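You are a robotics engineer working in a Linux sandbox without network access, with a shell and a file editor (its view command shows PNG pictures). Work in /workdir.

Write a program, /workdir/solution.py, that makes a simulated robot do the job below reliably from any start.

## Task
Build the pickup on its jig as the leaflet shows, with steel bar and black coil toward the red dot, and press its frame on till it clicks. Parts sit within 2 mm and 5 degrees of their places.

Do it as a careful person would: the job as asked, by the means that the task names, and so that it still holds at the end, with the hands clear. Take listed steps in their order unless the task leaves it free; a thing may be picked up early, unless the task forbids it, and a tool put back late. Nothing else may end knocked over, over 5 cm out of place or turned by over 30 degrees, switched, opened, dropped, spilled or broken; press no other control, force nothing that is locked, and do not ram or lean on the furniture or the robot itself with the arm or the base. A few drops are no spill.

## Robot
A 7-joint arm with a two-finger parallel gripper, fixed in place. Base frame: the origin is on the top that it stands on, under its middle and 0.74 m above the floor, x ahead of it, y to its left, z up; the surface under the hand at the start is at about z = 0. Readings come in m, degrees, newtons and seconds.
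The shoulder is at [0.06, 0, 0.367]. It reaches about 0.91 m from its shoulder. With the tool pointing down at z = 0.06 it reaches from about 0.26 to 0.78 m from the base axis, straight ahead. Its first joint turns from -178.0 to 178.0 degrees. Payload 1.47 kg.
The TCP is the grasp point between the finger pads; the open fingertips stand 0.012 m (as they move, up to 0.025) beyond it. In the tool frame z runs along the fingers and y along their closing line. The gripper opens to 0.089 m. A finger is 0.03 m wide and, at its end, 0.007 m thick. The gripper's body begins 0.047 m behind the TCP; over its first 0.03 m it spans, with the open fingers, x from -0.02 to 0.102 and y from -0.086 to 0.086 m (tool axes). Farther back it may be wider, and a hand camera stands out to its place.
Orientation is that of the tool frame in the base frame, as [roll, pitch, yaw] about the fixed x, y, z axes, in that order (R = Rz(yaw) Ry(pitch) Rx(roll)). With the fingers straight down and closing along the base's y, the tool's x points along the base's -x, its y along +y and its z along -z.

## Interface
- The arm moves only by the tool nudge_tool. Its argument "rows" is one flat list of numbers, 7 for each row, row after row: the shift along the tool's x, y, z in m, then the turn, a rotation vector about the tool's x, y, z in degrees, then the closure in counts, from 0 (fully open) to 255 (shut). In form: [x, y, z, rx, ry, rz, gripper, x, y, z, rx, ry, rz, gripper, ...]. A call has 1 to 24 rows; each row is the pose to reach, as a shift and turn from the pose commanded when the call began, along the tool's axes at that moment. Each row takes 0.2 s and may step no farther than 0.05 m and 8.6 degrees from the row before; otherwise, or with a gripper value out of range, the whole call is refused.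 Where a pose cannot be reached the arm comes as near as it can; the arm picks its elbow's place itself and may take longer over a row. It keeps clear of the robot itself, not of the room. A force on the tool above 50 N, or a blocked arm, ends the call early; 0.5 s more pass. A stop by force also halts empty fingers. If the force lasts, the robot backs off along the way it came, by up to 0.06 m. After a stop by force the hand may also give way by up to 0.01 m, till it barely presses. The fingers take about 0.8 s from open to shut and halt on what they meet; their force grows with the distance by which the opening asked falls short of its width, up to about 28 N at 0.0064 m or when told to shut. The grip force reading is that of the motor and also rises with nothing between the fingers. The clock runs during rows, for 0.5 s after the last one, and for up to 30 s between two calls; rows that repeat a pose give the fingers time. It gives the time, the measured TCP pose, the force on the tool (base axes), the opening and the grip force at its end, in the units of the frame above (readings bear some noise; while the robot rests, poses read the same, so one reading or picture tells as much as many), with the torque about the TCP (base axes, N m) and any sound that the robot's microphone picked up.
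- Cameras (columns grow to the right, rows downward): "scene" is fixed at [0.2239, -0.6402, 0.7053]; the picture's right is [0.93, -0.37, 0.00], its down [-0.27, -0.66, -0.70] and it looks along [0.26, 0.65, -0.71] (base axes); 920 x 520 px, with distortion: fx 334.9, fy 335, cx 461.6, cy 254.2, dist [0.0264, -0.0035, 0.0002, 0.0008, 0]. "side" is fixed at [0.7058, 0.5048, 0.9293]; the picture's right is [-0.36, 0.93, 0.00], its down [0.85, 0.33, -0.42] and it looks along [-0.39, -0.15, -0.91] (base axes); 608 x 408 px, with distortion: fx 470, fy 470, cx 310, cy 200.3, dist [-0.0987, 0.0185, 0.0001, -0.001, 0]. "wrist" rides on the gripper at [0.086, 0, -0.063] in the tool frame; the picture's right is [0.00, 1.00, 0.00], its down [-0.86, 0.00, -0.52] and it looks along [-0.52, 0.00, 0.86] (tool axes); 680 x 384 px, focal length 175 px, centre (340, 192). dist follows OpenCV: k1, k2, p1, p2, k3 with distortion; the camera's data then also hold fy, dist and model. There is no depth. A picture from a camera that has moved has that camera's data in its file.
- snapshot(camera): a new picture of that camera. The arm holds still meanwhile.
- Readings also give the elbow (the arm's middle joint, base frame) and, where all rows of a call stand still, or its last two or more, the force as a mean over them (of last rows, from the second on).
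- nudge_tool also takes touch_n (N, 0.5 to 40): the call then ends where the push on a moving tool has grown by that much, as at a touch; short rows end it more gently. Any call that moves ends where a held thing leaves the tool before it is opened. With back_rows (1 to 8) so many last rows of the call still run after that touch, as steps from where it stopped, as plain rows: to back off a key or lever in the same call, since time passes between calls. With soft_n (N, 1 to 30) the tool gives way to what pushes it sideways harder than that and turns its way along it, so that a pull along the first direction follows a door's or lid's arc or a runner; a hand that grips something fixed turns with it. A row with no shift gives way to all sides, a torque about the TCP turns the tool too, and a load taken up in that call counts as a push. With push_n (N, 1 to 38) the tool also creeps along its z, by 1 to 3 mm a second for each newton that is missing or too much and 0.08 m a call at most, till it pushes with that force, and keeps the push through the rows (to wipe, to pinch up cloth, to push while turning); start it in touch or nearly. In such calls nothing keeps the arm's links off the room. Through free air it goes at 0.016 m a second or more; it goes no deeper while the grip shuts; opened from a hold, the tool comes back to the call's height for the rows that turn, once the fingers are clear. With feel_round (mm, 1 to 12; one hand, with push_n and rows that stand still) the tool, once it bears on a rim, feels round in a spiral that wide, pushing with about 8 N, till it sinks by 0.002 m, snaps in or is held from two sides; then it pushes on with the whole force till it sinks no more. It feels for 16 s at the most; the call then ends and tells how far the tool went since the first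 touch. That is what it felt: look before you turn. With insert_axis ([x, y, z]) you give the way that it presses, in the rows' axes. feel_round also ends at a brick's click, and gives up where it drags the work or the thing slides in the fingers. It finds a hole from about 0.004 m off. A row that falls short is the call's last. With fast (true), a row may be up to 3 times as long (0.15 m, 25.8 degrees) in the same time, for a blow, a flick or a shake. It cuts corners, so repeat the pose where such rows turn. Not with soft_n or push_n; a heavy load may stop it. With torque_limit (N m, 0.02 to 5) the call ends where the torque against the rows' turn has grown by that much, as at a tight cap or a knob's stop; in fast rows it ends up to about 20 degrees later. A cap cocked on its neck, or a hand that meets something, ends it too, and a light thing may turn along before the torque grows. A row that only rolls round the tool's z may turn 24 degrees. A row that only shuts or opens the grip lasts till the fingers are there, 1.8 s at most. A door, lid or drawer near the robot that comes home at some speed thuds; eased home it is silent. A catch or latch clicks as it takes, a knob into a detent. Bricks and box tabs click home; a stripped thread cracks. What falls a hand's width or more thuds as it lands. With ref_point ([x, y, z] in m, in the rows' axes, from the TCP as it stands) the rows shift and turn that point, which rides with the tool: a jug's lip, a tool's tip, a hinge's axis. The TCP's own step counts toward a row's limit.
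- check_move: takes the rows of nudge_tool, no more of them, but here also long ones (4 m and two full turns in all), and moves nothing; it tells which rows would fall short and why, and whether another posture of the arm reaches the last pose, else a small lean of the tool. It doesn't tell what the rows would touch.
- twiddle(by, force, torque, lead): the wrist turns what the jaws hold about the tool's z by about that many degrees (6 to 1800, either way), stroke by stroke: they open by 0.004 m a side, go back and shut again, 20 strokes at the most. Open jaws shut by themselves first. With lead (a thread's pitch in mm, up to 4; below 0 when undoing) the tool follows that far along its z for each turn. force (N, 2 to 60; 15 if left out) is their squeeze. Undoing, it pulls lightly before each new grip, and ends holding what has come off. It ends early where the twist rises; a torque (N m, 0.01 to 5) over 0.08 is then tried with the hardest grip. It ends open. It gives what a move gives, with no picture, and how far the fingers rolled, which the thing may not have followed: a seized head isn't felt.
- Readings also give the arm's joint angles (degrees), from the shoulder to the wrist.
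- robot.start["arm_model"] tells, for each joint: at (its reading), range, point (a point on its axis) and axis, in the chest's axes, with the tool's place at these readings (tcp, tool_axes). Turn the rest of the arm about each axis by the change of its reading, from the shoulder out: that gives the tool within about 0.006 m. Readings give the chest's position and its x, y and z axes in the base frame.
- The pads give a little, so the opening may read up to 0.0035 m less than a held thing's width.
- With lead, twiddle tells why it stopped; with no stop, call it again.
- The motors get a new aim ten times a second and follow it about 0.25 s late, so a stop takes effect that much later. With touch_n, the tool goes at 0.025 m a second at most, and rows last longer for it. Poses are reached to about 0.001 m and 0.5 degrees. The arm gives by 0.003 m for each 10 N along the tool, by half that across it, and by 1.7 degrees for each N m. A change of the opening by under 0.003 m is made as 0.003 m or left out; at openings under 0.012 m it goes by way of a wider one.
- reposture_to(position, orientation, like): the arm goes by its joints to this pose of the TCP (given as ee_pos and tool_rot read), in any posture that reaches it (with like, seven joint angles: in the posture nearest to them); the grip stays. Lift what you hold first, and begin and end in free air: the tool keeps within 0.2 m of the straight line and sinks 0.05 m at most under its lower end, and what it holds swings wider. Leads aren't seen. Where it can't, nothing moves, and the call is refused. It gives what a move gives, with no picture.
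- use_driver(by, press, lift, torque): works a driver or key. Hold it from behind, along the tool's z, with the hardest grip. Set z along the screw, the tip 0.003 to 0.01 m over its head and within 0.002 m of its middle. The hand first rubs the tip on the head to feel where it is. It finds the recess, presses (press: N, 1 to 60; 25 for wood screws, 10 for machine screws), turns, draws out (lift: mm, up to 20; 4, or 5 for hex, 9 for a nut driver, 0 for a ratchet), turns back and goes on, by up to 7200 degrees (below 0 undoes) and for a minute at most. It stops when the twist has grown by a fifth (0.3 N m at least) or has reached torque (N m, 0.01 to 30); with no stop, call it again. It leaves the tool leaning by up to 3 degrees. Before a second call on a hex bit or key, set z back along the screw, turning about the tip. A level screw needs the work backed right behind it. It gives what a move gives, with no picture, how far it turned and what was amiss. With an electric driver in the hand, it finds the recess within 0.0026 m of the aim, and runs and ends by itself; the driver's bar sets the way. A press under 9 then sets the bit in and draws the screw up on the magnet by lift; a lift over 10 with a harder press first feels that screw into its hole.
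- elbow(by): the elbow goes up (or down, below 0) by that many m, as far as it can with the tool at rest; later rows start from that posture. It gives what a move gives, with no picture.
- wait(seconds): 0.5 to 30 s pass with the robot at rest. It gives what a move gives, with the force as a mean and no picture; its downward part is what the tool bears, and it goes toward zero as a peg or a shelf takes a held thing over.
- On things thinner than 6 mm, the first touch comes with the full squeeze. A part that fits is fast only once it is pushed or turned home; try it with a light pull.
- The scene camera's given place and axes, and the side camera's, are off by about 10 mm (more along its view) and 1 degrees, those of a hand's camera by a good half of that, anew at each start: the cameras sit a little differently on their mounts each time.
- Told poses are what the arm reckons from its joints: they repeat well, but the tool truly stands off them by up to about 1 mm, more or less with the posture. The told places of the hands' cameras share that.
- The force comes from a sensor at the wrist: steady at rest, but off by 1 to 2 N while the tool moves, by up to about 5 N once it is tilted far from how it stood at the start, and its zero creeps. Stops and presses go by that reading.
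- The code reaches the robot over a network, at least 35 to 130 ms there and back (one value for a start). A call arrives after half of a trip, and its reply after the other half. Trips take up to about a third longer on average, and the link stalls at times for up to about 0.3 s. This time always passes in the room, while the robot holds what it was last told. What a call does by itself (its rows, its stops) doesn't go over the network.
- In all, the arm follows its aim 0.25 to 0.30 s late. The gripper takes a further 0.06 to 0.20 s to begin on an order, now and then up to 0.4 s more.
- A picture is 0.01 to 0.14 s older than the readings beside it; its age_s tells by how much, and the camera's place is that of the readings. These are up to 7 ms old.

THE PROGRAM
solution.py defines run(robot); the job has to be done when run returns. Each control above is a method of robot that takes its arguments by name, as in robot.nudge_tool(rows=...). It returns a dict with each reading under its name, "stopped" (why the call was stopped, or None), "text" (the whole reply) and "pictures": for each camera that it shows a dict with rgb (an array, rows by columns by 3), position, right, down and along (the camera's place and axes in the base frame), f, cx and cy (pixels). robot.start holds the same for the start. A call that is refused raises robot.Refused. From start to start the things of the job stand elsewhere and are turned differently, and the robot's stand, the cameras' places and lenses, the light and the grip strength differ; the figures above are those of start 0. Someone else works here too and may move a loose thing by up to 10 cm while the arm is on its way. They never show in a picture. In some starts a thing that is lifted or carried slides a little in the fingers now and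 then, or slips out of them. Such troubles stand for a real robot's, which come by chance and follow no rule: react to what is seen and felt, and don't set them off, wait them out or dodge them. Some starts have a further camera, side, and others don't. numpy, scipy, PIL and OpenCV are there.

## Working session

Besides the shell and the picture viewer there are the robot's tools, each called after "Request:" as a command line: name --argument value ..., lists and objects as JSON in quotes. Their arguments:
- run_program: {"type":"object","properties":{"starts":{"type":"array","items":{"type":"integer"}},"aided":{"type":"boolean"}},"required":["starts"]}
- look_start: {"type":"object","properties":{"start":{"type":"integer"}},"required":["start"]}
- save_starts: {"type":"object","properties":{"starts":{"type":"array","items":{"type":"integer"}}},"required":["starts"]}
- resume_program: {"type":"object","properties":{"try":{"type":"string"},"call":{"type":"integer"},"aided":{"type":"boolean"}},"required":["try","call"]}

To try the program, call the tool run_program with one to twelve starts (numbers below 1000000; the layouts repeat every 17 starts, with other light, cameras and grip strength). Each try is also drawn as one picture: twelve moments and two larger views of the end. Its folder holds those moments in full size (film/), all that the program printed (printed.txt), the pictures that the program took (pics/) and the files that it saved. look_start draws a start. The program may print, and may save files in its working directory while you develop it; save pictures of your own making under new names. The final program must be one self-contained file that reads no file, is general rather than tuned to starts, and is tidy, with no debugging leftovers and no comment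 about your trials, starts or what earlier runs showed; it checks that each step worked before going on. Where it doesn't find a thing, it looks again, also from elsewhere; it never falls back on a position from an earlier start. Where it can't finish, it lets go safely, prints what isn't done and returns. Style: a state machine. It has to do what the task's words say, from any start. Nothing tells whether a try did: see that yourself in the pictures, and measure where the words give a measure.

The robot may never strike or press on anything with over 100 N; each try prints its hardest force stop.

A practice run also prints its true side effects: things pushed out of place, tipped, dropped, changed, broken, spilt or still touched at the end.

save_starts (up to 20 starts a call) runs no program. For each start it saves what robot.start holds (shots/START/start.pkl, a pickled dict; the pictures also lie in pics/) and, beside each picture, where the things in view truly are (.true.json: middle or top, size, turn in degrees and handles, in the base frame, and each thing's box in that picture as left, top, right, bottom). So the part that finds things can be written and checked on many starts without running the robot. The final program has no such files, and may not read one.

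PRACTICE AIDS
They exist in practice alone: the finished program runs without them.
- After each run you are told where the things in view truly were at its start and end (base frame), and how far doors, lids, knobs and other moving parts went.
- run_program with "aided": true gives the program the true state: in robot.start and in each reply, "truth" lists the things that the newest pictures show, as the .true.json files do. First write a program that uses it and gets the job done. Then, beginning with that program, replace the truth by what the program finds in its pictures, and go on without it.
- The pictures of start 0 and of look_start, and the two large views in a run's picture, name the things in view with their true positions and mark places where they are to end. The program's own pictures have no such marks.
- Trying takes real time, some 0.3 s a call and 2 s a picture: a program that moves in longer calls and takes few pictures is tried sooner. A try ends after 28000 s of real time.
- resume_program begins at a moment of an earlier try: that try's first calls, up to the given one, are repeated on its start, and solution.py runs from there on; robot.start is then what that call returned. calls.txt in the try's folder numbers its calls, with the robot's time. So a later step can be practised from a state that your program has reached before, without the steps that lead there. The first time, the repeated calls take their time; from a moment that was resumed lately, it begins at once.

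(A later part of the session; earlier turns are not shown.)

```bash
cd /workdir && cat src/g_build.py exp/log.py
```

```text
# ---------------------------------------------------------------- the job

LOOK_OUTS = [turn(z=bearing) @ downward((380, 0, 420), swing, 25)
             for bearing, swing in ((0, 0), (35, 0), (-35, 0), (20, 60), (-20, -60))]


class Builder:
    """The state machine. Each state is a method that gives the next one."""

    SETBACKS = 25
    PICKS = 14
    SURE = 0.2

    def __init__(self, robot):
        self.robot = robot
        self.hand = Hand(robot)
        self.bench = None
        self.look_outs = iter(LOOK_OUTS)
        self.views = []
        self.transfer = None
        self.held = None
        self.setbacks = 0
        self.picks = dict.fromkeys(STEPS, 0)

    @property
    def part(self):
        """The part whose turn it is."""
        return next((part for part in STEPS if part not in self.bench.built), None)

    def run(self):
        state = self.look_out
        while state:
            try:
                state = state()
            except (Setback, self.robot.Refused) as trouble:
                print(f"Setback in '{state.__name__}': {trouble}")
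                self.setbacks += 1
                if state == self.finish:
                    return
                state = self.recover if self.setbacks < self.SETBACKS else self.finish

    # ---- helpers

    def go(self, goal):
        self.hand.follow(self.bench.route(self.hand.aim, goal, self.hand.gap, self.held))

    def look_from(self, pose):
        self.go(pose)
        return self.hand.look()

    def close_ups(self, target, count):
        views = []
        for _ in range(count):
            pose = next(viewpoints(self.bench, target, views, self.hand.aim), None)
            if pose is None:
                raise Setback("there is no room for a close look")
            views.append(self.look_from(pose))
        return views

    def measure(self, part, guess, views):
        """Seeks a part about a pose. Gives its body, or None if the views don't show it there."""
        search = Search(self.bench, views, lambda points: norm(points[:, :2] - guess[:2, 3], axis=1) < 60)
        merit, body = search.examine(part, [guess, *(body.pose for _, body in search.candidates(part)[:3])])
        if merit < self.SURE:
            return None
        body.pose = search.bedded(part, body.pose)
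        return body

    def check_grip(self):
        """Raises a setback if the fingers don't stand as wide as the part that they should hold."""
        if not -4.0 - self.transfer.grip.squeeze < self.hand.gap - self.transfer.grip.width < 3.0:
            raise Setback(f"the fingers aren't holding the {self.transfer.part.name}")

    def let_go(self):
        self.held = None
        self.hand.open_to(self.hand.gap + 6)
        self.hand.rise(35)
        self.hand.open_to(OPEN)

    def lower(self, tool):
        """Lowers what is held onto the mat, where it should touch at that pose of the tool."""
        self.go(shift(z=14) @ tool)
        self.hand.line_to(shift(z=-4) @ tool, stride=1.5, touch_n=2)
        self.hand.rest()

    def put_aside(self):
        """Lays whatever is still held on the open mat, and opens the hand."""
        if self.held and self.hand.gap > 3:
            part, grip, roll = self.transfer.part, self.transfer.grip, self.transfer.roll
            spot = set_down_pose(self.bench, part, grip, roll, free_spots(self.bench, part))
            try:
                if spot is not None:
                    self.lower(spot @ grip.tool)
            finally:
                self.let_go()
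        self.held = None

    # ---- states

    def look_out(self):
        """Looks for the jig from high up."""
        pose = next(self.look_outs, None)
        if pose is None:
            return self.finish
        self.hand.mount = View.MOUNT
        self.hand.unwind(pose)
        self.views = [self.hand.look()]
        jig_pose = find_jig(self.views[0])
        if jig_pose is None:
            return self.look_out
        self.bench = Bench(jig_pose)
        return self.calibrate

    def calibrate(self):
        """Measures the jig, the camera's place in the hand and the leaflet."""
        bench, views, self.bench = self.bench, self.views, None
        bench.jig.slack = (10, 10, 0, 0, 0, 3)
        for pose in jig_viewpoints(bench.frame, 85):
            self.hand.follow(bench.route(self.hand.aim, pose, OPEN))
            views.append(self.hand.look())
            share, = adjust([bench.jig], views, reaches=(8, 6, 4, 3, 2, 1.5, 1.2), mount_slack=(6, 6, 6, 0.7, 0.7, 0.7))
            self.hand.mount = views[0].mount
            if share < 0.55:
                return self.look_out
        self.bench = bench = Bench(bench.frame)
        bench.wood = np.median(shades(apply(bench.frame, outline(50, 42, 20)[:, 0]), views[1:], bench.jig.boxes.grown(-1)))
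        leaflet = find_leaflet(bench.frame, views)
        if leaflet is not None:
            bench.leaflet = leaflet
        self.views = views[1:]
        return self.survey

    def survey(self):
        """Finds all loose parts afresh, and sees whether those built still lie in their seats."""
        bench = self.bench
        bench.loose = {}
        views = self.views or [self.look_from(pose) for pose in jig_viewpoints(bench.frame, 115)]
        at_jig = views[1:]
        for wide in (False, True):
            views = views + [self.look_from(pose) for pose in survey_viewpoints(bench, wide)]
            for _ in range(2):
                bench.loose = {}
                bench.loose = Search(bench, views, bench.within_reach).find(
                    [part for part in STEPS if part not in bench.built])
                if not self.strike_strays(at_jig):
                    break
            if len(bench.built) + len(bench.loose) == len(STEPS):
                break
        self.views = []
        if self.part and self.part not in bench.loose:
            raise Setback(f"the {self.part.name} isn't to be seen")
        return self.inspect if self.part else self.press

    def strike_strays(self, views):
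        """Strikes parts that aren't in their seats any more off those built, from the top. Gives their number."""
        bench, count = self.bench, len(self.bench.built)
        for part in bench.built[::-1]:
            if any(covers(upper, part) for upper in bench.built):
                continue
            body = Body(part.shape, bench.seat_of(part), (1, 1, 1, 2, 1, 1))
            bench.built.remove(part)
            share, = adjust([body], views, bench.bodies(), reaches=(3, 2, 1.5, 1.2))
            if share > 0.55 and bench.is_seated(part, body.pose):
                bench.built = [step for step in STEPS if step in (*bench.built, part)]
        return count - len(bench.built)

    def inspect(self):
        """Measures the next part from close by, and plans how to take it."""
        bench, part = self.bench, self.part
        if self.hand.elbow_swing > 40:
            self.hand.unwind(LOOK_OUTS[0])
        self.views = self.close_ups(bench.loose[part].centre, 3)
        body = self.measure(part, bench.loose.pop(part).pose, self.views)
        if body is None:
            raise Setback(f"the {part.name} isn't where it was")
        if bench.is_seated(part, body.pose):
            return self.accept(body)
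        bench.loose[part] = body
        self.picks[part] += 1
        if self.picks[part] > self.PICKS:
            return self.finish
        self.transfer = plan_transfer(bench, part)
        if self.transfer is None:
            raise Setback(f"there is no way to take the {part.name}")
        return self.take

    def take(self):
        """Has a last look at the part from right above it, grips it and lifts it."""
        hand, part, grip = self.hand, self.transfer.part, self.transfer.grip
        body = self.bench.loose[part]
        hand.open_to(grip.opening)
        view = self.look_from(backed_off(body.pose, grip, HOVER))
        body.slack = (1, 1, 0, 0, 0, 1) if tilt_of(body.pose) < 0.1 else (0.5,) * 6
        adjust([body], [*self.views, view], self.bench.bodies(without=part), reaches=(2, 1.5, 1.2))
        if support(part.shape.edges, body.pose[None], [EdgeMap(view)])[0] < 0.25 * part.clarity:
            raise Setback(f"the {part.name} has been moved")
        pose = view.told @ inv(view.tool) @ body.pose
        hand.settle(backed_off(pose, grip, HOVER - 10))
        hand.line_to(pose @ grip.tool, stride=5, touch_n=4)
        hand.rest()
        if norm(hand.pose[:3, 3] - (pose @ grip.tool)[:3, 3]) > 2.5:
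            hand.line_to(backed_off(pose, grip, HOVER), stride=10)
            raise Setback(f"the fingers met something on their way to the {part.name}")
        in_hand = inv(hand.pose) @ pose
        hand.open_to(0)
        self.check_grip()
        in_hand[1, 3] -= apply(in_hand, (0, 0, part.shape.size[2] / 2))[1]
        self.held = Body(part.shape, in_hand, held=True)
        del self.bench.loose[part]
        hand.line_to(backed_off(pose, grip, 20), stride=5)
        self.check_grip()
        return self.align if self.transfer.spot is None else self.relay

    def relay(self):
        """Sets the part down on the open mat, to take it again with a better grip."""
        part, spot = self.transfer.part, self.transfer.spot
        self.lower(spot @ self.transfer.grip.tool)
        self.check_grip()
        self.let_go()
        lying = shift(*spot[:2, 3]) @ turn(z=heading_of(spot)) @ inv(footing(part, roll_of(spot))[0])
        self.bench.loose[part] = Body(part.shape, lying)
        return self.inspect

    def align(self):
        """Brings the part over its seat by sight and lowers it into it."""
        hand, bench, part = self.hand, self.bench, self.transfer.part
        self.go(shift(z=part.entry) @ bench.seat_of(part) @ inv(self.held.pose))
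        for x, y in ((0, 0), (0, 0), (0.7, 0), (-0.7, 0), (0, 0.7), (0, -0.7)):
            goal = self.sight_seat(part)
            hand.settle(shift(z=part.entry - 1) @ goal @ shift(x, y))
            self.check_grip()
            hand.rise(-part.entry - 1, stride=1.5, touch_n=8, soft_n=1.5)
            hand.rest()
            self.check_grip()
            if hand.pose[2, 3] - goal[2, 3] < 1.2 + 2 * part.proud:
                if part is FRAME:
                    hand.bear_down(most=34, depth=5)
                self.let_go()
                return self.check
            hand.rise(part.entry + goal[2, 3] - hand.pose[2, 3], stride=4)
        raise Setback(f"the {part.name} doesn't go into its seat")

    def sight_seat(self, part):
        """Measures the part in the fingers and the stack under it. Gives the tool's pose that seats the part."""
        bench, view = self.bench, self.hand.look()
        self.check_grip()
        self.held = find_in_hand(part, self.held.pose, view)
        stack = bench.stack()
        for body in stack:
            body.slack = (0.4, 0.4, 0.1, 0.1, 0.1, 0.3)
        share, *_ = adjust([self.held, bench.jig, *stack], [view], bench.bodies()[1:3], reaches=(3, 2, 1.5, 1.2))
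        for body in stack:
            bench.base = body.pose
        goal = bench.seat_of(part) @ inv(self.held.pose)
        if share < 0.5 or tilt_of(goal) < 170 or finger_boxes(self.hand.gap).at(goal).clearance(bench.clutter(), 1) < -1.2:
            raise Setback(f"the {part.name} has slid too far in the fingers")
        return view.told @ inv(view.tool) @ goal

    def check(self):
        """Sees whether the part that was let go lies in its seat."""
        bench, part = self.bench, self.part
        body = Body(part.shape, bench.seat_of(part), (1, 1, 1, 2, 1, 1))
        views = [self.hand.look(), *self.close_ups(body.centre, 1)]
        share, _ = adjust([body, bench.jig], views, bench.bodies()[1:], reaches=(3, 2, 1.5, 1.2))
        if share > 0.6 and bench.is_seated(part, body.pose):
            return self.accept(body)
        bench.loose[part] = body
        return self.inspect

    def accept(self, body):
        """Books the part whose turn it was as built."""
        bench, part = self.bench, self.part
        if part is BASEPLATE:
            x, y, z = apply(inv(bench.frame), body.pose[:3, 3])
            bench.base = bench.frame @ shift(x, y, z) @ turn(z=wrap(2 * heading_of(inv(bench.frame) @ body.pose)) / 2)
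        bench.built = [step for step in STEPS if step in (*bench.built, part)]
        self.views = []
        if self.part is None:
            return self.press
        return self.inspect if self.part in bench.loose else self.survey

    def press(self):
        """Presses on the frame's long rims with the fingertips till it clicks."""
        hand = self.hand
        for x, swing in ((0, 20), (0, -20), (8, 20), (-8, -20)):
            if hand.clicked:
                break
            hand.open_to(36)
            top = self.bench.seat_of(FRAME) @ downward((x, 0, FRAME.shape.size[2] + tip_depth(36)), swing)
            self.go(shift(z=9) @ top)
            hand.settle(shift(z=8) @ top)
            hand.rise(-9, stride=1, touch_n=3)
            hand.bear_down(most=38, depth=4.5)
            hand.rise(30)
        return self.finish

    def recover(self):
        """Frees the hand after a setback, to look at everything again."""
        self.hand.rest()
        self.put_aside()
        if self.hand.closure == 255:
            self.hand.open_to(self.hand.gap + 8)
        self.hand.rise(max(130 - self.hand.aim[2, 3], 1))
        self.hand.open_to(OPEN)
        self.views = []
        return self.survey if self.bench else self.look_out

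    def finish(self):
        """Takes the hand clear and tells what isn't done."""
        undone = [f"the {part.name} isn't in its seat" for part in STEPS if not self.bench or part not in self.bench.built]
        undone += ["the frame hasn't clicked"] * (not self.hand.clicked)
        print("Not done: " + "; ".join(undone) + "." if undone else "The pickup is built and its frame has clicked.")
        self.put_aside()
        self.hand.rise(max(180 - self.hand.aim[2, 3], 1), stride=20)
        self.hand.open_to(OPEN)
        return None


def run(robot):
    Builder(robot).run()
import pickle,time,traceback
np.set_printoptions(precision=1,suppress=True,linewidth=170)
LOG=open('log.txt','w'); REC=[]; B=[None]; LAST={}
TN={BASEPLATE:'brass baseplate',MAGNET:'bar magnet',FRAME:'nickel pickup frame',FACE_PLATE:'walnut face plate',SPACER:'maple spacer',BLACK_COIL:'black coil',KEEPER:'steel keeper bar',CREAM_COIL:'cream coil'}
def p6(T): return np.r_[T[:3,3],Rotation.from_matrix(T[:3,:3]).as_euler('xyz',degrees=True)]
def log(*a): print(*a,file=LOG,flush=True)
def _wrap(owner,name,after=None,before=None):
    f=owner[name] if isinstance(owner,dict) else getattr(owner,name)
    def g(*a,**k):
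        if before: before(*a,**k)
        r=f(*a,**k)
        if after: after(r,*a,**k)
        return r
    g.__name__=name
    if isinstance(owner,dict): owner[name]=g
    else: setattr(owner,name,g)
def _read(r,h,reply):
    LAST['t']=reply.get('t'); LAST['n']=LAST.get('n',-1)+1
    if reply.get('heard'): log('   heard',reply['heard'])
    if reply.get('stopped'): log('   stop',reply['stopped'][:60],h.pose[:3,3],h.force)
    if 'short' in reply.get('text',''): log('   SHORT',[l for l in reply['text'].split('\n') if 'short' in l])
_wrap(Hand,'read',_read)
def _look(v,h):
    v.n=len(REC); LAST['n']+=1; b=B[0] and B[0].bench
    REC.append(dict(told=v.told,mount=v.mount,gap=v.gap,f=v.focal,c=v.middle,state=LAST.get('state'),t=LAST['t'],png=cv2.imencode('.png',v.rgb)[1],
        held=B[0].held.pose if B[0].held else None,
        bench=b and dict(frame=b.frame,leaflet=b.leaflet,base=b.base,wood=b.wood,built=[STEPS.index(p) for p in b.built],loose={STEPS.index(p):x.pose for p,x in b.loose.items()})))
_wrap(Hand,'look',_look)
for _n in 'look_out calibrate survey inspect take relay align check press recover finish'.split():
    def _b(s,_n=_n):
        B[0]=s; LAST['state']=_n; log(f"[{LAST['t']}s c{LAST['n']} v{len(REC)}] {_n}",s.bench and s.part and s.part.name or '')
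    _wrap(Builder,_n,before=_b)
def rel(P): return p6(inv(B[0].bench.frame)@P)
_wrap(Search,'find',lambda r,s,parts:log('   found',*[f'{p.name}:{rel(r[p].pose).round().astype(int).tolist() if p in r else None}' for p in parts]))
_wrap(Search,'examine',lambda r,s,p,g:log('   examine',round(r[0],2),rel(r[1].pose)))
_wrap(Bench,'is_seated',lambda r,b,p,P:norm(P[:2,3]-b.seat_of(p)[:2,3])<30 and log('   seated?',p.name,r,p6(inv(b.seat_of(p))@P)))
_wrap(globals(),'plan_transfer',lambda r,b,p:log('   plan',r and (r.spot is None or rel(r.spot),round(r.grip.width,1),r.grip.play,p6(r.grip.tool),'tilt',round(180-tilt_of(b.loose[p].pose@r.grip.tool)))))
_wrap(globals(),'find_in_hand',lambda r,p,P,v:(LAST.update(hand=P),log('   in hand grid',to_step(inv(P)@r.pose))))
_wrap(globals(),'adjust',lambda r,bodies,views,*a,**k:LAST['state'] in('align','check','take','calibrate') and log('   share',(100*r).round().astype(int),*([to_step(inv(LAST['hand'])@bodies[0].pose)] if bodies[0].held else [])) or LAST['state']=='survey' and log('   audit',(100*r).round()))
_wrap(Builder,'sight_seat',lambda r,s,p:LAST.update(goal=r))
_wrap(Hand,'rise',lambda r,h,d,*a,**k:'soft_n' in k and log('   insert',h.pose[:3,3]-LAST['goal'][:3,3],h.force))
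_wrap(Hand,'open_to',lambda r,h,g:g==0 and log('   gap',round(h.gap,1),h.force))
_wrap(Hand,'line_to',lambda r,h,*a,**k:k.get('stride')==1.0 and 'touch_n' not in k and log('     bear',round(h.pose[2,3]-tip_depth(h.gap),1),round(h.gap,1),h.force))
_print=print
def print(*a,**k):
    _print(*a,**k) if k else (_print(f"{LAST['t']}s",*[str(x)[:150] for x in a]),log('!!',*a))
def run(robot):
    t0=time.time()
    try: Builder(robot).run()
    except Exception: _print(traceback.format_exc()[-900:]); log(traceback.format_exc())
    finally: pickle.dump(REC,open('rec.pkl','wb')); _print('views',len(REC),'real',round(time.time()-t0),'cpu',round(time.process_time()))
```

```bash
cd /workdir && cat src/c_vision.py
```

```text
# ---------------------------------------------------------------- measuring in pictures

@dataclass(eq=False)
class Body:
    """A shape at a pose, which is in the tool frame if it is held; slack tells how unsure that pose is."""
    shape: Shape
    pose: np.ndarray
    slack: tuple = (0.0,) * 6
    held: bool = False

    @property
    def boxes(self):
        return self.shape.boxes.at(self.pose)

    @property
    def centre(self):
        return apply(self.pose, (0, 0, self.shape.size[2] / 2))


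class View:
    """A wrist picture. tool is the hand's pose as it was taken, and mount the camera's in the hand."""

    MOUNT = shift(86.2, 0, -62.5) @ turn(y=-31.17) @ turn(z=90)
    SLACK = (0.4, 0.4, 0.4, 0.08, 0.08, 0.08)
    LAST_ROW = 328

    def __init__(self, picture, tool, mount, gap):
        self.rgb = picture["rgb"]
        self.image = self.rgb.astype(np.float32)
        self.focal, self.middle = picture["f"], np.array([picture["cx"], picture["cy"]], float)
        self.told, self.tool, self.mount, self.gap = tool, tool, mount, gap

    @property
    def camera(self):
        return self.tool @ self.mount

    def project(self, points):
        local = apply(inv(self.camera), points)
        return self.middle + self.focal * local[..., :2] / np.maximum(local[..., 2:], 1.0)

    def on_level(self, pixels, height):
        """Where the rays of pixels come down to a height."""
        rays = np.c_[(pixels - self.middle) / self.focal, np.ones(len(pixels))] @ self.camera[:3, :3].T
        eye = self.camera[:3, 3]
        return eye + rays * ((height - eye[2]) / np.minimum(rays[:, 2], -0.02))[:, None]

    def pose_of(self, body):
        return self.tool @ body.pose if body.held else body.pose

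    def shows(self, points, others=()):
        """Whether each point is in the picture and hidden neither by the fingers nor by other bodies."""
        pixels = self.project(points)
        inside = ((pixels > 5) & (pixels < (self.rgb.shape[1] - 6, self.LAST_ROW))).all(-1)
        screens = [finger_boxes(self.gap).grown(1.2).at(self.tool)]
        screens += [body.shape.boxes.grown(-0.9).at(self.pose_of(body)) for body in others]
        return inside & ~Boxes.joined(screens).hide(points, self.camera[:3, 3])

    def visible_edges(self, body, others):
        pose, edges = self.pose_of(body), body.shape.edges
        sight = unit(apply(inv(pose), self.camera[:3, 3]) - edges[:, 0])
        edges = edges[(edges[:, 2:] @ sight[..., None]).max((1, 2)) > 0.12]
        return edges[self.shows(apply(pose, edges[:, 0]), others)]

    def find_edges(self, points, directions, reach):
        """Looks across each edge sample: gives the normal, the offset along it and the contrast found."""
        pixels = self.project(points)
        along = unit(self.project(points + 0.1 * directions) - pixels)
        across = along[:, ::-1] * (1, -1)
        steps = np.arange(-reach - 1, reach + 1.01, 0.25)
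        lines = pixels[:, None] + steps[:, None] * across[:, None]
        profile = sum(sample(self.image, lines + side * along[:, None], cv2.INTER_CUBIC) for side in (-0.7, 0, 0.7))
        slope = norm(profile[:, 4:] - profile[:, :-4], axis=2) / 3
        before, here, after, steps = slope[:, :-2], slope[:, 1:-1], slope[:, 2:], steps[3:-3]
        peaks = np.where((here >= before) & (here > after), here * np.exp(-0.5 * (steps / reach) ** 2), 0.0)
        best = np.arange(len(points)), peaks.argmax(1)
        fine = 0.5 * (before - after)[best] / ((before - 2 * here + after)[best] - 1e-9)
        return across, steps[best[1]] + 0.25 * np.clip(fine, -1, 1), np.where(peaks[best] > 0, here[best], 0.0)


def sample(image, pixels, method=cv2.INTER_LINEAR):
    pixels = pixels.astype(np.float32)
    return cv2.remap(image, pixels[..., 0], pixels[..., 1], method, borderMode=cv2.BORDER_REPLICATE)


def adjust(bodies, views, others=(), reaches=(4, 3, 2, 1.5, 1.2), mount_slack=(0.0,) * 6):
    """Moves bodies, views and the camera's mount, each within its slack, till the edges fit the pictures.

    Gives for each body the share of its visible edges that were found in place.
    """
    slack = np.concatenate([mount_slack, *(body.slack for body in bodies), *(View.SLACK for _ in views)])
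    stiffness = 1 / np.maximum(slack, 1e-4) ** 2
    state = np.zeros(len(slack))
    first_mount, first_poses = views[0].mount, [body.pose for body in bodies]
    for view in views:
        view.tool = view.told
    for reach in reaches:
        matrix, vector = np.diag(stiffness), -stiffness * state
        found, sought = np.zeros(len(bodies)), np.zeros(len(bodies))
        for (b, body), (v, view) in itertools.product(enumerate(bodies), enumerate(views)):
            edges = view.visible_edges(body, [*bodies, *others])
            if not len(edges):
                continue
            pose = view.pose_of(body)
            points = apply(pose, edges[:, 0])
            across, offset, contrast = view.find_edges(points, edges[:, 1] @ pose[:3, :3].T, reach)
            local = apply(inv(view.camera), points)
            pull = np.c_[across, -(across * local[:, :2]).sum(1) / local[:, 2]] * view.focal / local[:, 2:]
            pull = pull @ view.camera[:3, :3].T
            slopes = np.hstack([-wrench(view.camera, points, pull), wrench(pose, points, pull),
                                -wrench(view.tool, points, pull) * (not body.held)])
            weight = np.clip((contrast - 3) / 14, 0, 1) / (1 + (4 * offset / reach) ** 2) / 0.4 ** 2
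            index = np.concatenate([6 * k + np.arange(6) for k in (0, 1 + b, 1 + len(bodies) + v)])
            matrix[np.ix_(index, index)] += slopes.T @ (slopes * weight[:, None])
            vector[index] += slopes.T @ (weight * offset)
            found[b] += ((contrast > 5) & (np.abs(offset) < 0.6)).sum()
            sought[b] += len(edges)
        state += np.linalg.solve(matrix, vector)
        steps = [from_step(step) for step in state.reshape(-1, 6)]
        for body, pose, step in zip(bodies, first_poses, steps[1:]):
            body.pose = pose @ step
        for view, step in zip(views, steps[1 + len(bodies):]):
            view.tool, view.mount = view.told @ step, first_mount @ steps[0]
    return found / np.maximum(sought, 12)


def wrench(frame, points, pulls):
    """How far points move along their pulls for each mm and degree of a step of the frame that carries them."""
    pulls = pulls @ frame[:3, :3]
    return np.c_[pulls, np.radians(np.cross(apply(inv(frame), points), pulls))]


def tip_depth(gap):
    """How far the fingertips stand beyond the TCP at an opening."""
    return np.sqrt(55 ** 2 - (gap / 2 - 8.9) ** 2) - 29.6


def finger_boxes(gap):
    tip, inner = tip_depth(gap), gap / 2
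    sections = ((15, 7, tip - 18, tip), (16, 15, tip - 42, tip - 18), (20, 42, -77, tip - 42))
    return Boxes.spanning(*((-width, width, side * inner, side * (inner + thickness), top, bottom)
                            for width, thickness, top, bottom in sections for side in (-1, 1)))
```

```bash
cd /workdir && cat src/d_search.py; cat dev.py build.py ev1.py
```

```text
# ---------------------------------------------------------------- searching in pictures

class EdgeMap:
    """The edges of a view that known bodies don't explain.

    Each pixel holds the edge's normal as a complex number of twice its angle, so that the edge's
    polarity drops out, and a weight: 0 where the view tells nothing, and less for what is far off.
    """

    def __init__(self, view, known=(), furniture=None):
        self.view, self.eye = view, view.camera[:3, 3]
        image = 12 * view.image ** 0.6
        image = 2 * image - image.mean(2, keepdims=True)
        normals = ((cv2.Sobel(image, -1, 1, 0) + 1j * cv2.Sobel(image, -1, 0, 1)) ** 2).sum(2) / 64
        power = np.abs(normals)
        ridges = cv2.morphologyEx(np.sqrt(power), cv2.MORPH_TOPHAT, np.ones((7, 7))) ** 2
        normals *= ridges / (cv2.dilate(ridges, np.ones((3, 3))) + 30 + 6 * np.median(power)) / (power + 1e-6)
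        self.fine = np.dstack([normals.real, normals.imag, np.ones_like(power)])
        self.weigh(self.usable(known, furniture))

    def weigh(self, weight):
        self.fine *= weight[..., None]
        self.coarse = cv2.GaussianBlur(self.fine, (0, 0), 1.3) * np.float32([2.2, 2.2, 1.0])

    def usable(self, known, furniture):
        view, (rows, columns) = self.view, self.view.rgb.shape[:2]
        pixels = np.dstack(np.meshgrid(np.arange(1.5, columns, 4), np.arange(1.5, rows, 4)))
        ground = view.on_level(pixels.reshape(-1, 2), 0.0)
        weight = view.shows(ground) / (1 + (norm(ground - self.eye, axis=1) / (self.eye[2] + 90)) ** 4)
        if furniture is not None:
            weight *= ~furniture.grown(5).hide(ground, self.eye)
        weight = cv2.resize(weight.reshape(pixels.shape[:2]).astype(np.float32), (columns, rows))
        for body in known:
            edges = view.visible_edges(body, known)
            ends = apply(view.pose_of(body), edges[:, :1] + np.array([[-3.5], [3.5]]) * edges[:, 1:2])
            cv2.polylines(weight, list(np.round(view.project(ends)).astype(np.int32)), False, 0.0, 2)
        return weight

    def blank(self, boxes):
        """Leaves out all that these boxes cover."""
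        weight = np.ones(self.fine.shape[:2], np.float32)
        for corners in boxes.grown(2.0).corners():
            if apply(inv(self.view.camera), corners)[:, 2].min() > 15:
                cv2.fillConvexPoly(weight, cv2.convexHull(np.round(self.view.project(corners)).astype(np.int32)), 0.0)
        self.weigh(weight)

    def response(self, edges, poses, layers):
        """For a shape at each pose: how well its edges are borne out, and the weight of that, by edge sample."""
        points, directions, first, second = edges.astype(np.float32).transpose(1, 2, 0)
        local = (inv(self.view.camera) @ poses).astype(np.float32)
        eye = -np.einsum("nji,nj->ni", local[:, :3, :3], local[:, :3, 3])
        facing = np.maximum(*(eye @ face - (points * face).sum(0) for face in (first, second)))
        x, y, z = (local[:, :3, :3] @ points + local[:, :3, 3:]).transpose(1, 0, 2)
        dx, dy, dz = (local[:, :3, :3] @ directions).transpose(1, 0, 2)
        z = np.maximum(z, 1.0)
        x, y = x / z, y / z
        dx, dy = dx - x * dz, dy - y * dz
        column, row = self.view.middle.astype(np.float32)
        focal = np.float32(self.view.focal)
        real, imag, weight = cv2.remap(layers, column + focal * x, row + focal * y, cv2.INTER_LINEAR).transpose(2, 0, 1)
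        agreement = (real * (dy * dy - dx * dx) - imag * 2 * dx * dy) / (dx * dx + dy * dy + 1e-6)
        seen = facing > 0.12 * norm(eye, axis=1, keepdims=True)
        return np.minimum(agreement, weight) * seen, weight * seen

    def sightings(self, count, area, random):
        """Pairs of pixels that lie along unexplained edges over an area, the clearer edges more often."""
        normals = self.coarse[..., 0] + 1j * self.coarse[..., 1]
        rows, columns = np.nonzero(np.abs(normals) > 0.25 * self.coarse[..., 2] + 0.02)
        pixels, normals = np.c_[columns, rows].astype(float), normals[rows, columns]
        odds = np.abs(normals) ** 2 * area(self.view.on_level(pixels, 15.0))
        picks = np.repeat(np.arange(len(odds)), random.poisson(odds * count / max(odds.sum(), 20)))
        along = 1j * np.sqrt(normals[picks] / np.abs(normals[picks]))
        return pixels[picks], pixels[picks] + np.c_[along.real, along.imag]


def support(edges, poses, maps, fine=False):
    """How well the pictures bear out a shape's edges at each pose: about 0 for none and 1 for all of them."""
    found, sought = np.zeros((2, len(poses), len(edges)), np.float32)
    for edge_map in maps:
        agreement, weight = edge_map.response(edges, poses, edge_map.fine if fine else edge_map.coarse)
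        found += agreement
        sought += weight
    return found.sum(1) / (np.maximum(sought, 0.35 * sought.max(1, keepdims=True)) + 0.1).sum(1)


class Relief:
    """The heights of the known things over the mat, in cells of 1 mm."""

    CORNER = np.array([-300, -900])

    def __init__(self, boxes):
        self.heights = np.zeros((1800, 1300), np.float32)
        for corners in sorted(boxes.corners(), key=lambda corners: corners[:, 2].max()):
            hull = cv2.convexHull(np.round(corners[:, :2] - self.CORNER).astype(np.int32))
            cv2.fillConvexPoly(self.heights, hull, float(corners[:, 2].max()))

    def under(self, points):
        cells = np.clip(np.round(points[..., :2] - self.CORNER).astype(int), 0, (1299, 1799))
        return self.heights[cells[..., 1], cells[..., 0]]


def roll_of(pose):
    """How a part lies: upright (0), on a side (90 or -90) or on its top (180)."""
    return 90 * round(np.degrees(np.arctan2(pose[2, 1], pose[2, 2])) / 90)


def footing(part, roll):
    """The middle of the face that a part lies on, as a pose in its frame, and its size as it lies."""
    corners = apply(turn(x=roll), part.shape.boxes.corners().reshape(-1, 3))
    low, high = corners.min(0), corners.max(0)
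    size = part.shape.size if roll % 180 == 0 else high - low
    return turn(x=-roll) @ shift(0, (low[1] + high[1]) / 2, low[2]), size


class Lie:
    """A part on one of its faces. Its states are rows of x, y, lift over what bears it, roll, pitch and heading."""

    SLOPES = np.array(list(itertools.product(range(-40, 41, 10), range(-36, 37, 6))), np.float32)

    def __init__(self, part, roll, relief):
        foot, self.size = footing(part, roll)
        self.part, self.relief, self.from_foot = part, relief, inv(foot)
        corners = part.shape.boxes.at(self.from_foot).corners()
        self.sole = np.concatenate([
            outline(*(high - low)[:2] / 2, low[2], spacing=5)[:, 0] + (*(low + high)[:2] / 2, 0)
            for low, high in zip(corners.min(1), corners.max(1)) if min((high - low)[:2]) > 4])

    def footprints(self, states):
        """The poses of the face that it lies on, and the points of its underside, at a height of 0."""
        poses = np.tile(np.eye(4), (len(states), 1, 1))
        poses[:, :3, :3] = Rotation.from_euler("xyz", states[:, 3:], degrees=True).as_matrix()
        poses[:, :2, 3] = states[:, :2]
        return poses, self.sole @ poses[:, :3, :3].transpose(0, 2, 1) + poses[:, None, :3, 3]

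    def poses(self, states):
        poses, points = self.footprints(states)
        poses[:, 2, 3] = (self.relief.under(points) - points[..., 2]).max(1) + states[:, 2]
        return poses @ self.from_foot

    def tipped(self, states):
        """Level states, each tipped so that its middle comes to rest as low as it can."""
        heights = self.relief.under(self.footprints(states)[1]) - self.sole[:, 2].astype(np.float32)
        uneven = np.ptp(heights + self.sole[:, 2], axis=1) > 1
        rises = (np.tan(np.radians(self.SLOPES)) @ (self.sole[:, 1::-1] * (1, -1)).T).astype(np.float32)
        middles = np.array([(heights[uneven] - rise).max(1) for rise in rises])
        states[uneven, 3:5] = self.SLOPES[(middles + 0.01 * norm(self.SLOPES, axis=1, keepdims=True)).argmin(0)]
        return states

    def guesses(self, maps, area, count, random):
        """States that put one of the long upper edges on an edge in a picture."""
        length, breadth, height = self.size
        states = []
        for edge_map in maps:
            pixels, further = edge_map.sightings(count / len(maps), area, random)
            view, draws = edge_map.view, random.uniform(-1, 1, (3, len(pixels)))
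            level = self.relief.under(view.on_level(pixels, 15.0)) + height + 20 * np.maximum(draws[0], 0)
            points = view.on_level(pixels, level)
            along = unit(view.on_level(further, level) - points)
            points += (along.T * draws[1] * length / 2 + np.cross(UP, along).T * np.sign(draws[2]) * breadth / 2).T
            headings = np.degrees(np.arctan2(along[:, 1], along[:, 0])) + 180 * random.integers(2, size=len(pixels))
            states.append(np.c_[points[:, :2], np.zeros((len(points), 3)), headings])
        return self.tipped(np.concatenate(states))

    def climb(self, states, maps, random):
        """Improves each state by ever smaller random steps. Gives the states and their support."""
        edges = self.part.shape.edges
        edges = edges[::1 + len(edges) // 110]
        for scale in (1.0, 1.0, 0.8, 0.6, 0.5, 0.4, 0.3, 0.25, 0.2):
            steps = random.normal(size=(len(states), 36, 6)) * scale * (4, 1.6, 2, 10, 5, 4)
            steps *= random.random(steps.shape) < 0.55
            steps[:, 0] = 0
            slide = (steps[..., 0] + 1j * steps[..., 1]) * np.exp(1j * np.radians(states[:, 5:]))
            steps[..., 0], steps[..., 1] = slide.real, slide.imag
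            trials = (states[:, None] + steps).reshape(-1, 6)
            trials[:, 3:5] = trials[:, 3:5].clip(-48, 48)
            scores = support(edges, self.poses(trials), maps, fine=scale < 0.45) - 0.008 * np.abs(trials[:, 2])
            best = scores.reshape(len(states), -1).argmax(1) + 36 * np.arange(len(states))
            states, scores = trials[best], scores[best]
        return states, scores


def distinct(states, scores, count, spacing):
    """The best states that lie apart from each other."""
    kept = []
    for index in np.argsort(-scores)[:1500]:
        apart = states[kept] - states[index]
        if np.all(norm(apart[:, :2], axis=1) + np.abs(wrap(2 * apart[:, 5])) / 4 > spacing):
            kept.append(index)
            if len(kept) == count:
                break
    return kept


def shades(points, views, screens):
    """The middle red level at the points, for each near view that shows most of them."""
    levels = []
    for view in views:
        eye = view.camera[:3, 3]
        seen = view.shows(points) & ~screens.hide(points, eye) & (norm(points - eye, axis=1) < 1.7 * eye[2])
        if seen.mean() > 0.5:
            levels.append(np.median(sample(view.image, view.project(points[seen])[None])[0, :, 0]))
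    return np.array(levels)


class Search:
    """A search for loose parts in some views of the bench."""

    def __init__(self, bench, views, area):
        self.bench, self.views, self.area = bench, views, area
        self.furniture = bench.furniture()
        self.maps = [EdgeMap(view, bench.fixtures(), self.furniture) for view in views]
        self.known = [body.boxes for body in bench.fixtures()]
        self.random = np.random.default_rng(len(views))
        for body in bench.loose.values():
            self.settle(body)

    def settle(self, body):
        self.known.append(body.boxes)
        for edge_map in self.maps:
            edge_map.blank(body.boxes)

    def merit(self, part, pose, score):
        """Above 0 if the part may be there: its edges' support, less for a tone that it shouldn't show."""
        foot, (length, breadth, height) = footing(part, roll_of(pose))
        points = apply(pose @ foot, outline(length / 2 - 4, breadth / 2 - 1.6, height, spacing=2)[:, 0])
        levels = shades(points, self.views, Boxes.joined([*self.known, self.furniture]).grown(-1)) / self.bench.wood
        extremes = np.array([levels.min(), levels.max()]) if len(levels) else np.array([0.6, 0.6])
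        return score / part.clarity - 0.45 - 1.2 * np.abs(extremes - extremes.clip(*np.transpose(part.tones))).sum()

    def candidates(self, part):
        """Likely poses of a part, as pairs of merit and body, the best first."""
        relief, found = Relief(Boxes.joined(self.known)), []
        edges = part.shape.edges[::1 + len(part.shape.edges) // 50]
        for roll in part.lies:
            lie = Lie(part, roll, relief)
            states = lie.guesses(self.maps, self.area, 6000, self.random)
            if not len(states):
                continue
            states = states[distinct(states, support(edges, lie.poses(states), self.maps), 18, 7)]
            states, scores = lie.climb(states, self.maps, self.random)
            kept = distinct(states, scores, 7, 12)
            for score, pose in zip(scores[kept], lie.poses(states[kept])):
                body = Body(part.shape, pose)
                merit = self.merit(part, pose, score) - 0.03 * (roll != 0)
                if merit > 0 and body.boxes.clearance(self.furniture, 1) > -3:
                    found.append((merit, body))
        return sorted(found, key=lambda entry: -entry[0])[:8]

    def examine(self, part, guesses):
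        """Fits a part closely from each guess, every way round. Gives the best merit and its body."""
        turns = [turn()] + [turn(z=180)] * (not part.reversible)
        turns += [way @ turn(x=180) for way in turns if 180 in part.lies]
        middle, fits = shift(z=part.shape.size[2] / 2), []
        for guess, way in itertools.product(guesses, turns):
            body = Body(part.shape, guess @ middle @ way @ inv(middle), (2, 2, 2, 6, 4, 4))
            adjust([body], self.views, self.bench.bodies(without=part), reaches=(3, 2, 1.5, 1.2))
            score = support(part.shape.edges, body.pose[None], self.maps, fine=True)[0]
            fits.append((self.merit(part, body.pose, score), body))
        return max(fits, key=lambda fit: fit[0], default=(0.0, None))

    def bedded(self, part, pose):
        """A measured pose, made level if it is about that of the part lying flat on what is under it."""
        if 180 not in part.lies and roll_of(pose) % 360 >= 180:
            pose = pose @ shift(z=part.shape.size[2]) @ turn(x=180)
        lie = Lie(part, roll_of(pose), Relief(Boxes.joined(self.known)))
        centre = (pose @ shift(z=part.shape.size[2] / 2))[:3, 3]
        level = lie.poses(np.array([[*centre[:2], 0, 0, 0, heading_of(pose)]]))[0]
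        level[:2, 3] += (centre - apply(level, (0, 0, part.shape.size[2] / 2)))[:2]
        corners = part.shape.boxes.corners().reshape(-1, 3)
        return level if np.abs(apply(level, corners) - apply(pose, corners))[:, 2].max() < 2.0 else pose

    def find(self, parts):
        """The bodies of as many of the parts as are found. Large ones go first, since their rims look like bars."""
        found = {}
        for group in ([part for part in parts if part.shape.size[1] > 30], parts, parts):
            group = [part for part in group if part not in found]
            for part, body in zip(group, best_choice([self.candidates(part) for part in group])[1]):
                if body:
                    found[part] = body
                    self.settle(body)
        return found


def best_choice(options, taken=()):
    """The greatest sum of merits, with one body or None from each list, such that no two bodies overlap."""
    if not options:
        return 0.0, []
    best, ceiling = (-1.0, []), sum(entries[0][0] for entries in options[1:] if entries)
    for merit, body in [*options[0], (0.0, None)]:
        if merit + ceiling > best[0] and not (body and any(overlap(body, other) for other in taken)):
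            total, rest = best_choice(options[1:], (*taken, body) if body else taken)
            best = max(best, (merit + total, [body, *rest]), key=lambda entry: entry[0])
    return best


def overlap(first, second):
    """Whether two bodies stand in each other's place, seen from above."""
    columns = [Boxes(body.centre[None] * (1, 1, 0), turn(z=heading_of(body.pose))[None, :3, :3],
                     np.array([[body.shape.size[0] / 2, body.shape.size[1] / 2, 20.0]])) for body in (first, second)]
    return columns[0].clearance(columns[1], 1) < 0.5


def find_in_hand(part, pose, view):
    """The body of a held part, which may have slid and turned between the pads since it was at that pose."""
    pivot = shift(*apply(pose, (0, 0, part.shape.size[2] / 2)))
    slides = np.array(list(itertools.product(np.arange(-12, 13, 1.5), np.arange(-3, 13, 1.5), range(-40, 41, 4))))
    poses = np.array([shift(x, 0, z) @ pivot @ turn(y=angle) @ inv(pivot) @ pose for x, z, angle in slides])
    scores = support(part.shape.edges, view.tool @ poses, [EdgeMap(view)]) / part.clarity
    best = (scores - norm(slides * (0.02, 0.04, 0.008), axis=1)).argmax()
    return Body(part.shape, poses[best], (1.5, 1.5, 1, 3, 3, 1) if slides[best].any() else (1, 1, 0.5, 1, 1, 1), held=True)


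def red_spots(view):
    """The middles of the patches that could be the jig's red dot."""
    red, green, blue = cv2.GaussianBlur(view.image, (0, 0), 0.7).transpose(2, 0, 1)
    mask = (red > 1.8 * green) & (red > 1.8 * blue) & (red > 60)
    _, _, stats, middles = cv2.connectedComponentsWithStats(mask.astype(np.uint8))
    corners = [view.on_level(middles + step, 20.0) for step in ((0, 0), (1, 0), (0, 1))]
    areas = stats[:, cv2.CC_STAT_AREA] * norm(np.cross(corners[1] - corners[0], corners[2] - corners[0]), axis=1)
    return corners[0][(areas > 70) & (areas < 600) & (norm(corners[0], axis=1) < 950)]


def find_jig(view):
    """The jig's pose from its red dot and the edges around it, or None."""
    poses = np.array([shift(x, y) @ turn(z=heading) @ shift(y=36)
                      for x, y, _ in red_spots(view) for heading in range(0, 360, 2)])
    if not len(poses):
        return None
    edges = np.concatenate([JIG.edges, *(moved(RACK.edges[::4], x) for x in RACK_PLACES)])
    scores = support(edges, poses, [EdgeMap(view)])
    return poses[scores.argmax()] if scores.max() > 0.15 else None


def find_leaflet(frame, views):
    """The pose of the leaflet's sheet, which leans back from a line behind the jig, or None."""
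    maps = [EdgeMap(view) for view in views]
    foot = straight((-210, 0, 0), (210, 0, 0), 8)
    sides = [straight((x, 0, 0), (x, 200, 0), 8) for x in (-210, 210)]
    poses = np.array([frame @ shift(0, y) @ turn(x=63, z=yaw) for y in range(130, 300, 3) for yaw in range(-14, 15)])
    poses = poses[np.argsort(-support(drawn(foot[8:-8]), poses, maps))[:25]]
    poses = np.array([pose @ shift(x) for pose in poses for x in range(-120, 121, 3)])
    scores = support(drawn(foot, *sides), poses, maps)
    return poses[scores.argmax()] if scores.max() > 0.2 else None
"""dev helpers: load the sources as one namespace, load recorded views"""
import glob,pickle,os,sys
for _f in sorted(glob.glob('/workdir/src/[a-z]_*.py')): exec(compile(open(_f).read(),_f,'exec'))
np.set_printoptions(precision=2,suppress=True,linewidth=170)
NAMES=dict(baseplate='brass baseplate',magnet='bar magnet',frame='nickel pickup frame',plate='walnut face plate',spacer='maple spacer',black='black coil',keeper='steel keeper bar',cream='cream coil')
DS=sorted(glob.glob('/workdir/runs/00[789]_*'),key=lambda d:int(d.split('start')[1])%17)
def cam_pose(p):
    T=np.eye(4); T[:3,:3]=Rotation.from_matrix(np.array([p['right'],p['down'],p['along']]).T).as_matrix(); T[:3,3]=np.array(p['position'])*1000; return T
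def load(f,mount=None):
    d=pickle.load(open(f,'rb')); p=d['pic']
    v=View(p,cam_pose(p)@inv(View.MOUNT),View.MOUNT if mount is None else mount,d['read'].get('finger_gap',0.0888)*1000); v.name=f.split('/')[-1][:-4]; v.read=d['read']; return v
def zoom(v,c,half=50,n=440,pts=(),name=None):
    C=v.camera; a=np.array(c)-C[:3,3]; d=norm(a); a/=d
    r=unit(C[:3,0]-a*(a@C[:3,0])); dn=np.cross(a,r)
    U,V=np.meshgrid(np.linspace(-half,half,n),np.linspace(-half,half,n))
    im=sample(v.rgb,v.project(C[:3,3]+a*d+U[...,None]*r+V[...,None]*dn),cv2.INTER_CUBIC)[...,::-1].copy()
    for P,col in zip(pts,[(255,0,255),(255,255,0),(0,255,0),(0,0,255)]*4):
        Q=P-C[:3,3]; q=(np.c_[Q@r,Q@dn]/(Q@a)[:,None]*d+half)/(2*half)*(n-1)
        for x in q:
            if abs(x).max()<5000: cv2.circle(im,(int(x[0]*16),int(x[1]*16)),14,col,-1,cv2.LINE_AA,4)
    cv2.putText(im,name or getattr(v,'name',''),(5,15),0,0.5,(0,255,255),1)
    return im
def vis(v,b,others=()): return apply(v.pose_of(b),v.visible_edges(b,[b,*others])[:,0])
def sheet(ims,cols,name='/workdir/v/a.png'):
    ims=list(ims)
    while len(ims)%cols: ims.append(ims[0]*0)
    cv2.imwrite(name,np.vstack([np.hstack(ims[i:i+cols]) for i in range(0,len(ims),cols)]))
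def ortho(v,T,z,x0,x1,y0,y1,S=10):
    X,Y=np.meshgrid(np.arange(x0,x1,1/S),np.arange(y1,y0,-1/S))
    return sample(v.rgb,v.project(apply(T,np.stack([X,Y,0*X+z],-1))),cv2.INTER_CUBIC)[...,::-1].copy()
def eul(T): return Rotation.from_matrix(T[:3,:3]).as_euler('xyz',degrees=True)
def p6(T): return np.r_[T[:3,3],eul(T)]
def parfit(fn,par,cases,free=None,reaches=(3,2,1.5,1.2,1.2,1.2)):
    """cases: (body,views,others). alternates pose fit and parameter fit"""
    par=dict(par); free=free or list(par)
    for reach in reaches:
        sh=fn(**par); H=np.eye(len(free))/4; g=np.zeros(len(free)); D=[]
        for k in free:
            e=fn(**{**par,k:par[k]+1e-4}).edges
            if len(e)!=len(sh.edges): e=2*sh.edges-fn(**{**par,k:par[k]-1e-4}).edges
            D.append((e[:,0]-sh.edges[:,0])/1e-4)
        tagged=Shape(sh.size,sh.edges,sh.boxes); res=[]
        for b,V,others in cases:
            b.shape=sh
            if any(b.slack): adjust([b,*others],V,reaches=(reach,reach))
            for v in V:
                pose=v.pose_of(b); E=sh.edges
                sight=unit(apply(inv(pose),v.camera[:3,3])-E[:,0])
                P=apply(pose,E[:,0]); ok=((E[:,2:]@sight[...,None]).max((1,2))>0.12)&v.shows(P,[b,*others])
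                if not ok.any(): continue
                P=P[ok]; n,off,c=v.find_edges(P,E[ok,1]@pose[:3,:3].T,reach)
                Jm=np.array([((v.project(P+1e-3*d[ok]@pose[:3,:3].T)-v.project(P))*n).sum(1)/1e-3 for d in D]).T
                w=np.clip((c-3)/14,0,1)/(1+(4*off/reach)**2)/.16
                H+=Jm.T@(Jm*w[:,None]); g+=Jm.T@(w*off); res.append(off[c>8])
        for k,x in zip(free,np.linalg.solve(H,g)): par[k]+=x
    print({k:round(float(par[k]),2) for k in free},'mad',np.median(np.abs(np.concatenate(res))).round(3))
    return par
def loadd(f):
    d=pickle.load(open(f,'rb')); v=View(dict(rgb=d['rgb'],f=d['f'],cx=d['c'][0],cy=d['c'][1]),d['told'],d['mount'],d['gap']); v.tool=d['tool']; v.name=f.split('/')[-1][:-4]
    v.bodies=[Body(Shape(s,e,Boxes(**b)),p,held=h) for e,b,s,p,h in d['bodies']]; return v
def show(files,half=60,n=440,cols=4):
    ims=[]
    for f in files:
        v=loadd(f); c=apply(v.pose_of(v.bodies[0]),(0,0,3))
        ims.append(zoom(v,c,half,n,[vis(v,b,v.bodies) for b in v.bodies]))
    sheet(ims,cols)
cal=pickle.load(open('/workdir/cal.pkl','rb'))
PN=dict(baseplate=BASEPLATE,magnet=MAGNET,frame=FRAME,plate=FACE_PLATE,spacer=SPACER,black=BLACK_COIL,keeper=KEEPER,cream=CREAM_COIL)
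def truth_of(V):
    T={}
    for v in V:
        for t in v.read.get('truth',[]): T[t['name']]=t
    return T
def leaf_of(d):
    T=pickle.load(open(d+'/truth.pkl','rb')); T=T['T'] if isinstance(T,dict) else T[0]
    return T.get('leaflet')
"""build.py [extra.py ...]: concatenates src/ (and dev extras) into solution.py"""
import glob,sys
s=''.join(open(f).read() for f in sorted(glob.glob('/workdir/src/[a-z]_*.py')))
for f in sys.argv[1:]: s+='\n\n'+open(f).read()
compile(s,'solution.py','exec'); open('/workdir/solution.py','w').write(s); print(len(s.splitlines()),'lines')
from dev import *
import dev,time,sys
from multiprocessing import Pool
cv2.setNumThreads(1)
def setup(d,ks=range(12)):
    J,M=cal[d]
    V=[load(f'{d}/survey{k}.pkl',M) for k in ks if os.path.exists(f'{d}/survey{k}.pkl')]; T=truth_of(V); L=T.get('leaflet') or truth_of([load(d+'/look0.pkl'),load(d+'/look1.pkl')]).get('leaflet')
    Lp=shift(*np.multiply(L['centre'][:2],1000))@turn(z=L['yaw'])@shift(0,-97) if L else J@shift(0,215)
    b=Bench(J,Lp@shift(0,4)@turn(x=63)); b.wood=np.median(shades(apply(J,outline(50,42,20)[:,0]),V,b.jig.boxes.grown(-1)))
    return b,V,T
def good(p,P,t):
    c=Body(p.shape,P).centre
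    return norm(c[:2]-np.multiply(t['centre'][:2],1000))<6 and abs(wrap(2*(heading_of(P)-t['yaw'])))<16
def job(d):
    b,V,T=setup(d); J=b.frame
    maps=[EdgeMap(v,b.bodies(),b.furniture()) for v in V]
    area=lambda P:(np.abs(apply(inv(J),P)[:,:2]-(0,-15))<(360,260)).all(1)
    rel=Relief(b.clutter()); out=[]; C=[np.multiply(T[n]['centre'][:2],1000) for n in NAMES.values() if n in T]
    for n,p in PN.items():
        c=candidates(p,(0,90) if n in('magnet','keeper','spacer','black','cream') else (0,),maps,rel,area); t=T.get(NAMES[n])
        g=max([s for s,P in c if t and good(p,P,t)]+[0]); f=max([s for s,P in c if min(norm(P[:2,3]-x) for x in C)>35]+[0])
        out.append(f'{n[:5]} {g:.2f}/{f:.2f}')
    return f"{int(d.split('start')[1])%17:2d} "+' '.join(out)
if __name__=='__main__':
    if len(sys.argv)>1: exec(sys.argv[1],dev.__dict__)
    with Pool(2) as P:
        for r in P.imap(job,DS): print(r)
```

```bash
cd /workdir && ls runs/019_start41 && head -80 runs/019_start41/calls.txt | cut -c1-200; cat ev6.py
```

```text
calls.txt
film
film.png
log.txt
pics
printed.txt
rec.pkl
solution.py
1 0.8 s nudge_tool
2 4.3 s reposture_to
3 5.5 s wait
4 6.6 s wait
5 6.7 s snapshot
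6 7.9 s wait
7 8.8 s nudge_tool
8 9.6 s nudge_tool
9 11.3 s reposture_to
10 12.4 s wait
11 13.5 s wait
12 14.6 s wait
13 14.7 s snapshot
14 15.9 s wait
15 16.8 s nudge_tool
16 17.6 s nudge_tool
17 18.9 s wait
18 19.8 s nudge_tool
19 20.7 s nudge_tool
20 23.2 s reposture_to
21 24.3 s wait
22 25.4 s wait
23 26.6 s wait
24 26.7 s snapshot
25 29.8 s nudge_tool
26 30.9 s wait
27 32.0 s wait
28 32.1 s snapshot
29 35.5 s nudge_tool
30 36.6 s wait
31 37.7 s wait
32 37.8 s snapshot
33 40.7 s nudge_tool
34 41.8 s wait
35 42.9 s wait
36 43.0 s snapshot
37 47.4 s nudge_tool
38 48.5 s wait
39 49.6 s wait
40 49.7 s snapshot
41 51.9 s nudge_tool
42 53.0 s wait
43 54.1 s wait
44 54.2 s snapshot
45 56.7 s nudge_tool
46 57.8 s wait
47 57.9 s snapshot
48 61.0 s nudge_tool
49 62.1 s wait
50 63.2 s wait
51 63.3 s snapshot
52 65.0 s nudge_tool
53 66.1 s wait
54 67.2 s wait
55 67.3 s snapshot
56 72.0 s nudge_tool
57 73.3 s nudge_tool
58 74.4 s wait
59 74.5 s snapshot
60 76.3 s nudge_tool
61 77.4 s wait
62 77.5 s snapshot
63 80.0 s nudge_tool
64 81.1 s wait
65 82.2 s wait
66 82.3 s snapshot
67 84.8 s nudge_tool
68 85.9 s wait
69 87.0 s wait
70 87.1 s snapshot
71 96.7 s nudge_tool
72 100.4 s reposture_to
73 101.5 s wait
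74 102.6 s wait
75 103.5 s nudge_tool
76 104.6 s wait
77 105.5 s nudge_tool
78 106.6 s wait
79 107.4 s nudge_tool
80 108.5 s wait
from ev1 import *
GT=pickle.load(open('gt.pkl','rb'))
def job(i):
    b,V,T=setup(DS[i],(0,)); b.loose={PN[n]:Body(PN[n].shape,GT[i][n][0]) for n in PN}; out=[]; t0=time.time()
    for p in STEPS:
        s=''
        for k in range(4):
            tr=plan_transfer(b,p)
            if tr is None: s+='BLOCKED'+str(p6(inv(b.frame)@b.loose[p].pose).round().astype(int).tolist()); break
            if tr.spot is None: s+='s'; break
            r=roll_of(b.loose[p].pose); P=tr.spot; nr=roll_of(P); q=p6(tr.grip.tool@turn(x=180))
            s+=('m' if r==nr else 'r')+f'({"x" if tr.grip.width>55 else "y"}{tr.grip.play:.0f},{tilt_of(tr.grip.tool@turn(x=180)) if r==0 else 0:.0f})'
            b.loose[p].pose=shift(*P[:2,3])@turn(z=heading_of(P))@inv(footing(p,nr)[0])
        out.append(p.name[:3]+':'+s); del b.loose[p]; b.built.append(p); b.stack=Body(stack_shape(b.built),b.frame@shift(z=25.5))
    return f'{i} {time.time()-t0:.0f}s '+' '.join(o for o in out if not o.endswith(':s'))
if __name__=='__main__':
    with Pool(2) as P: print('\n'.join(P.map(job,range(17))))
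```

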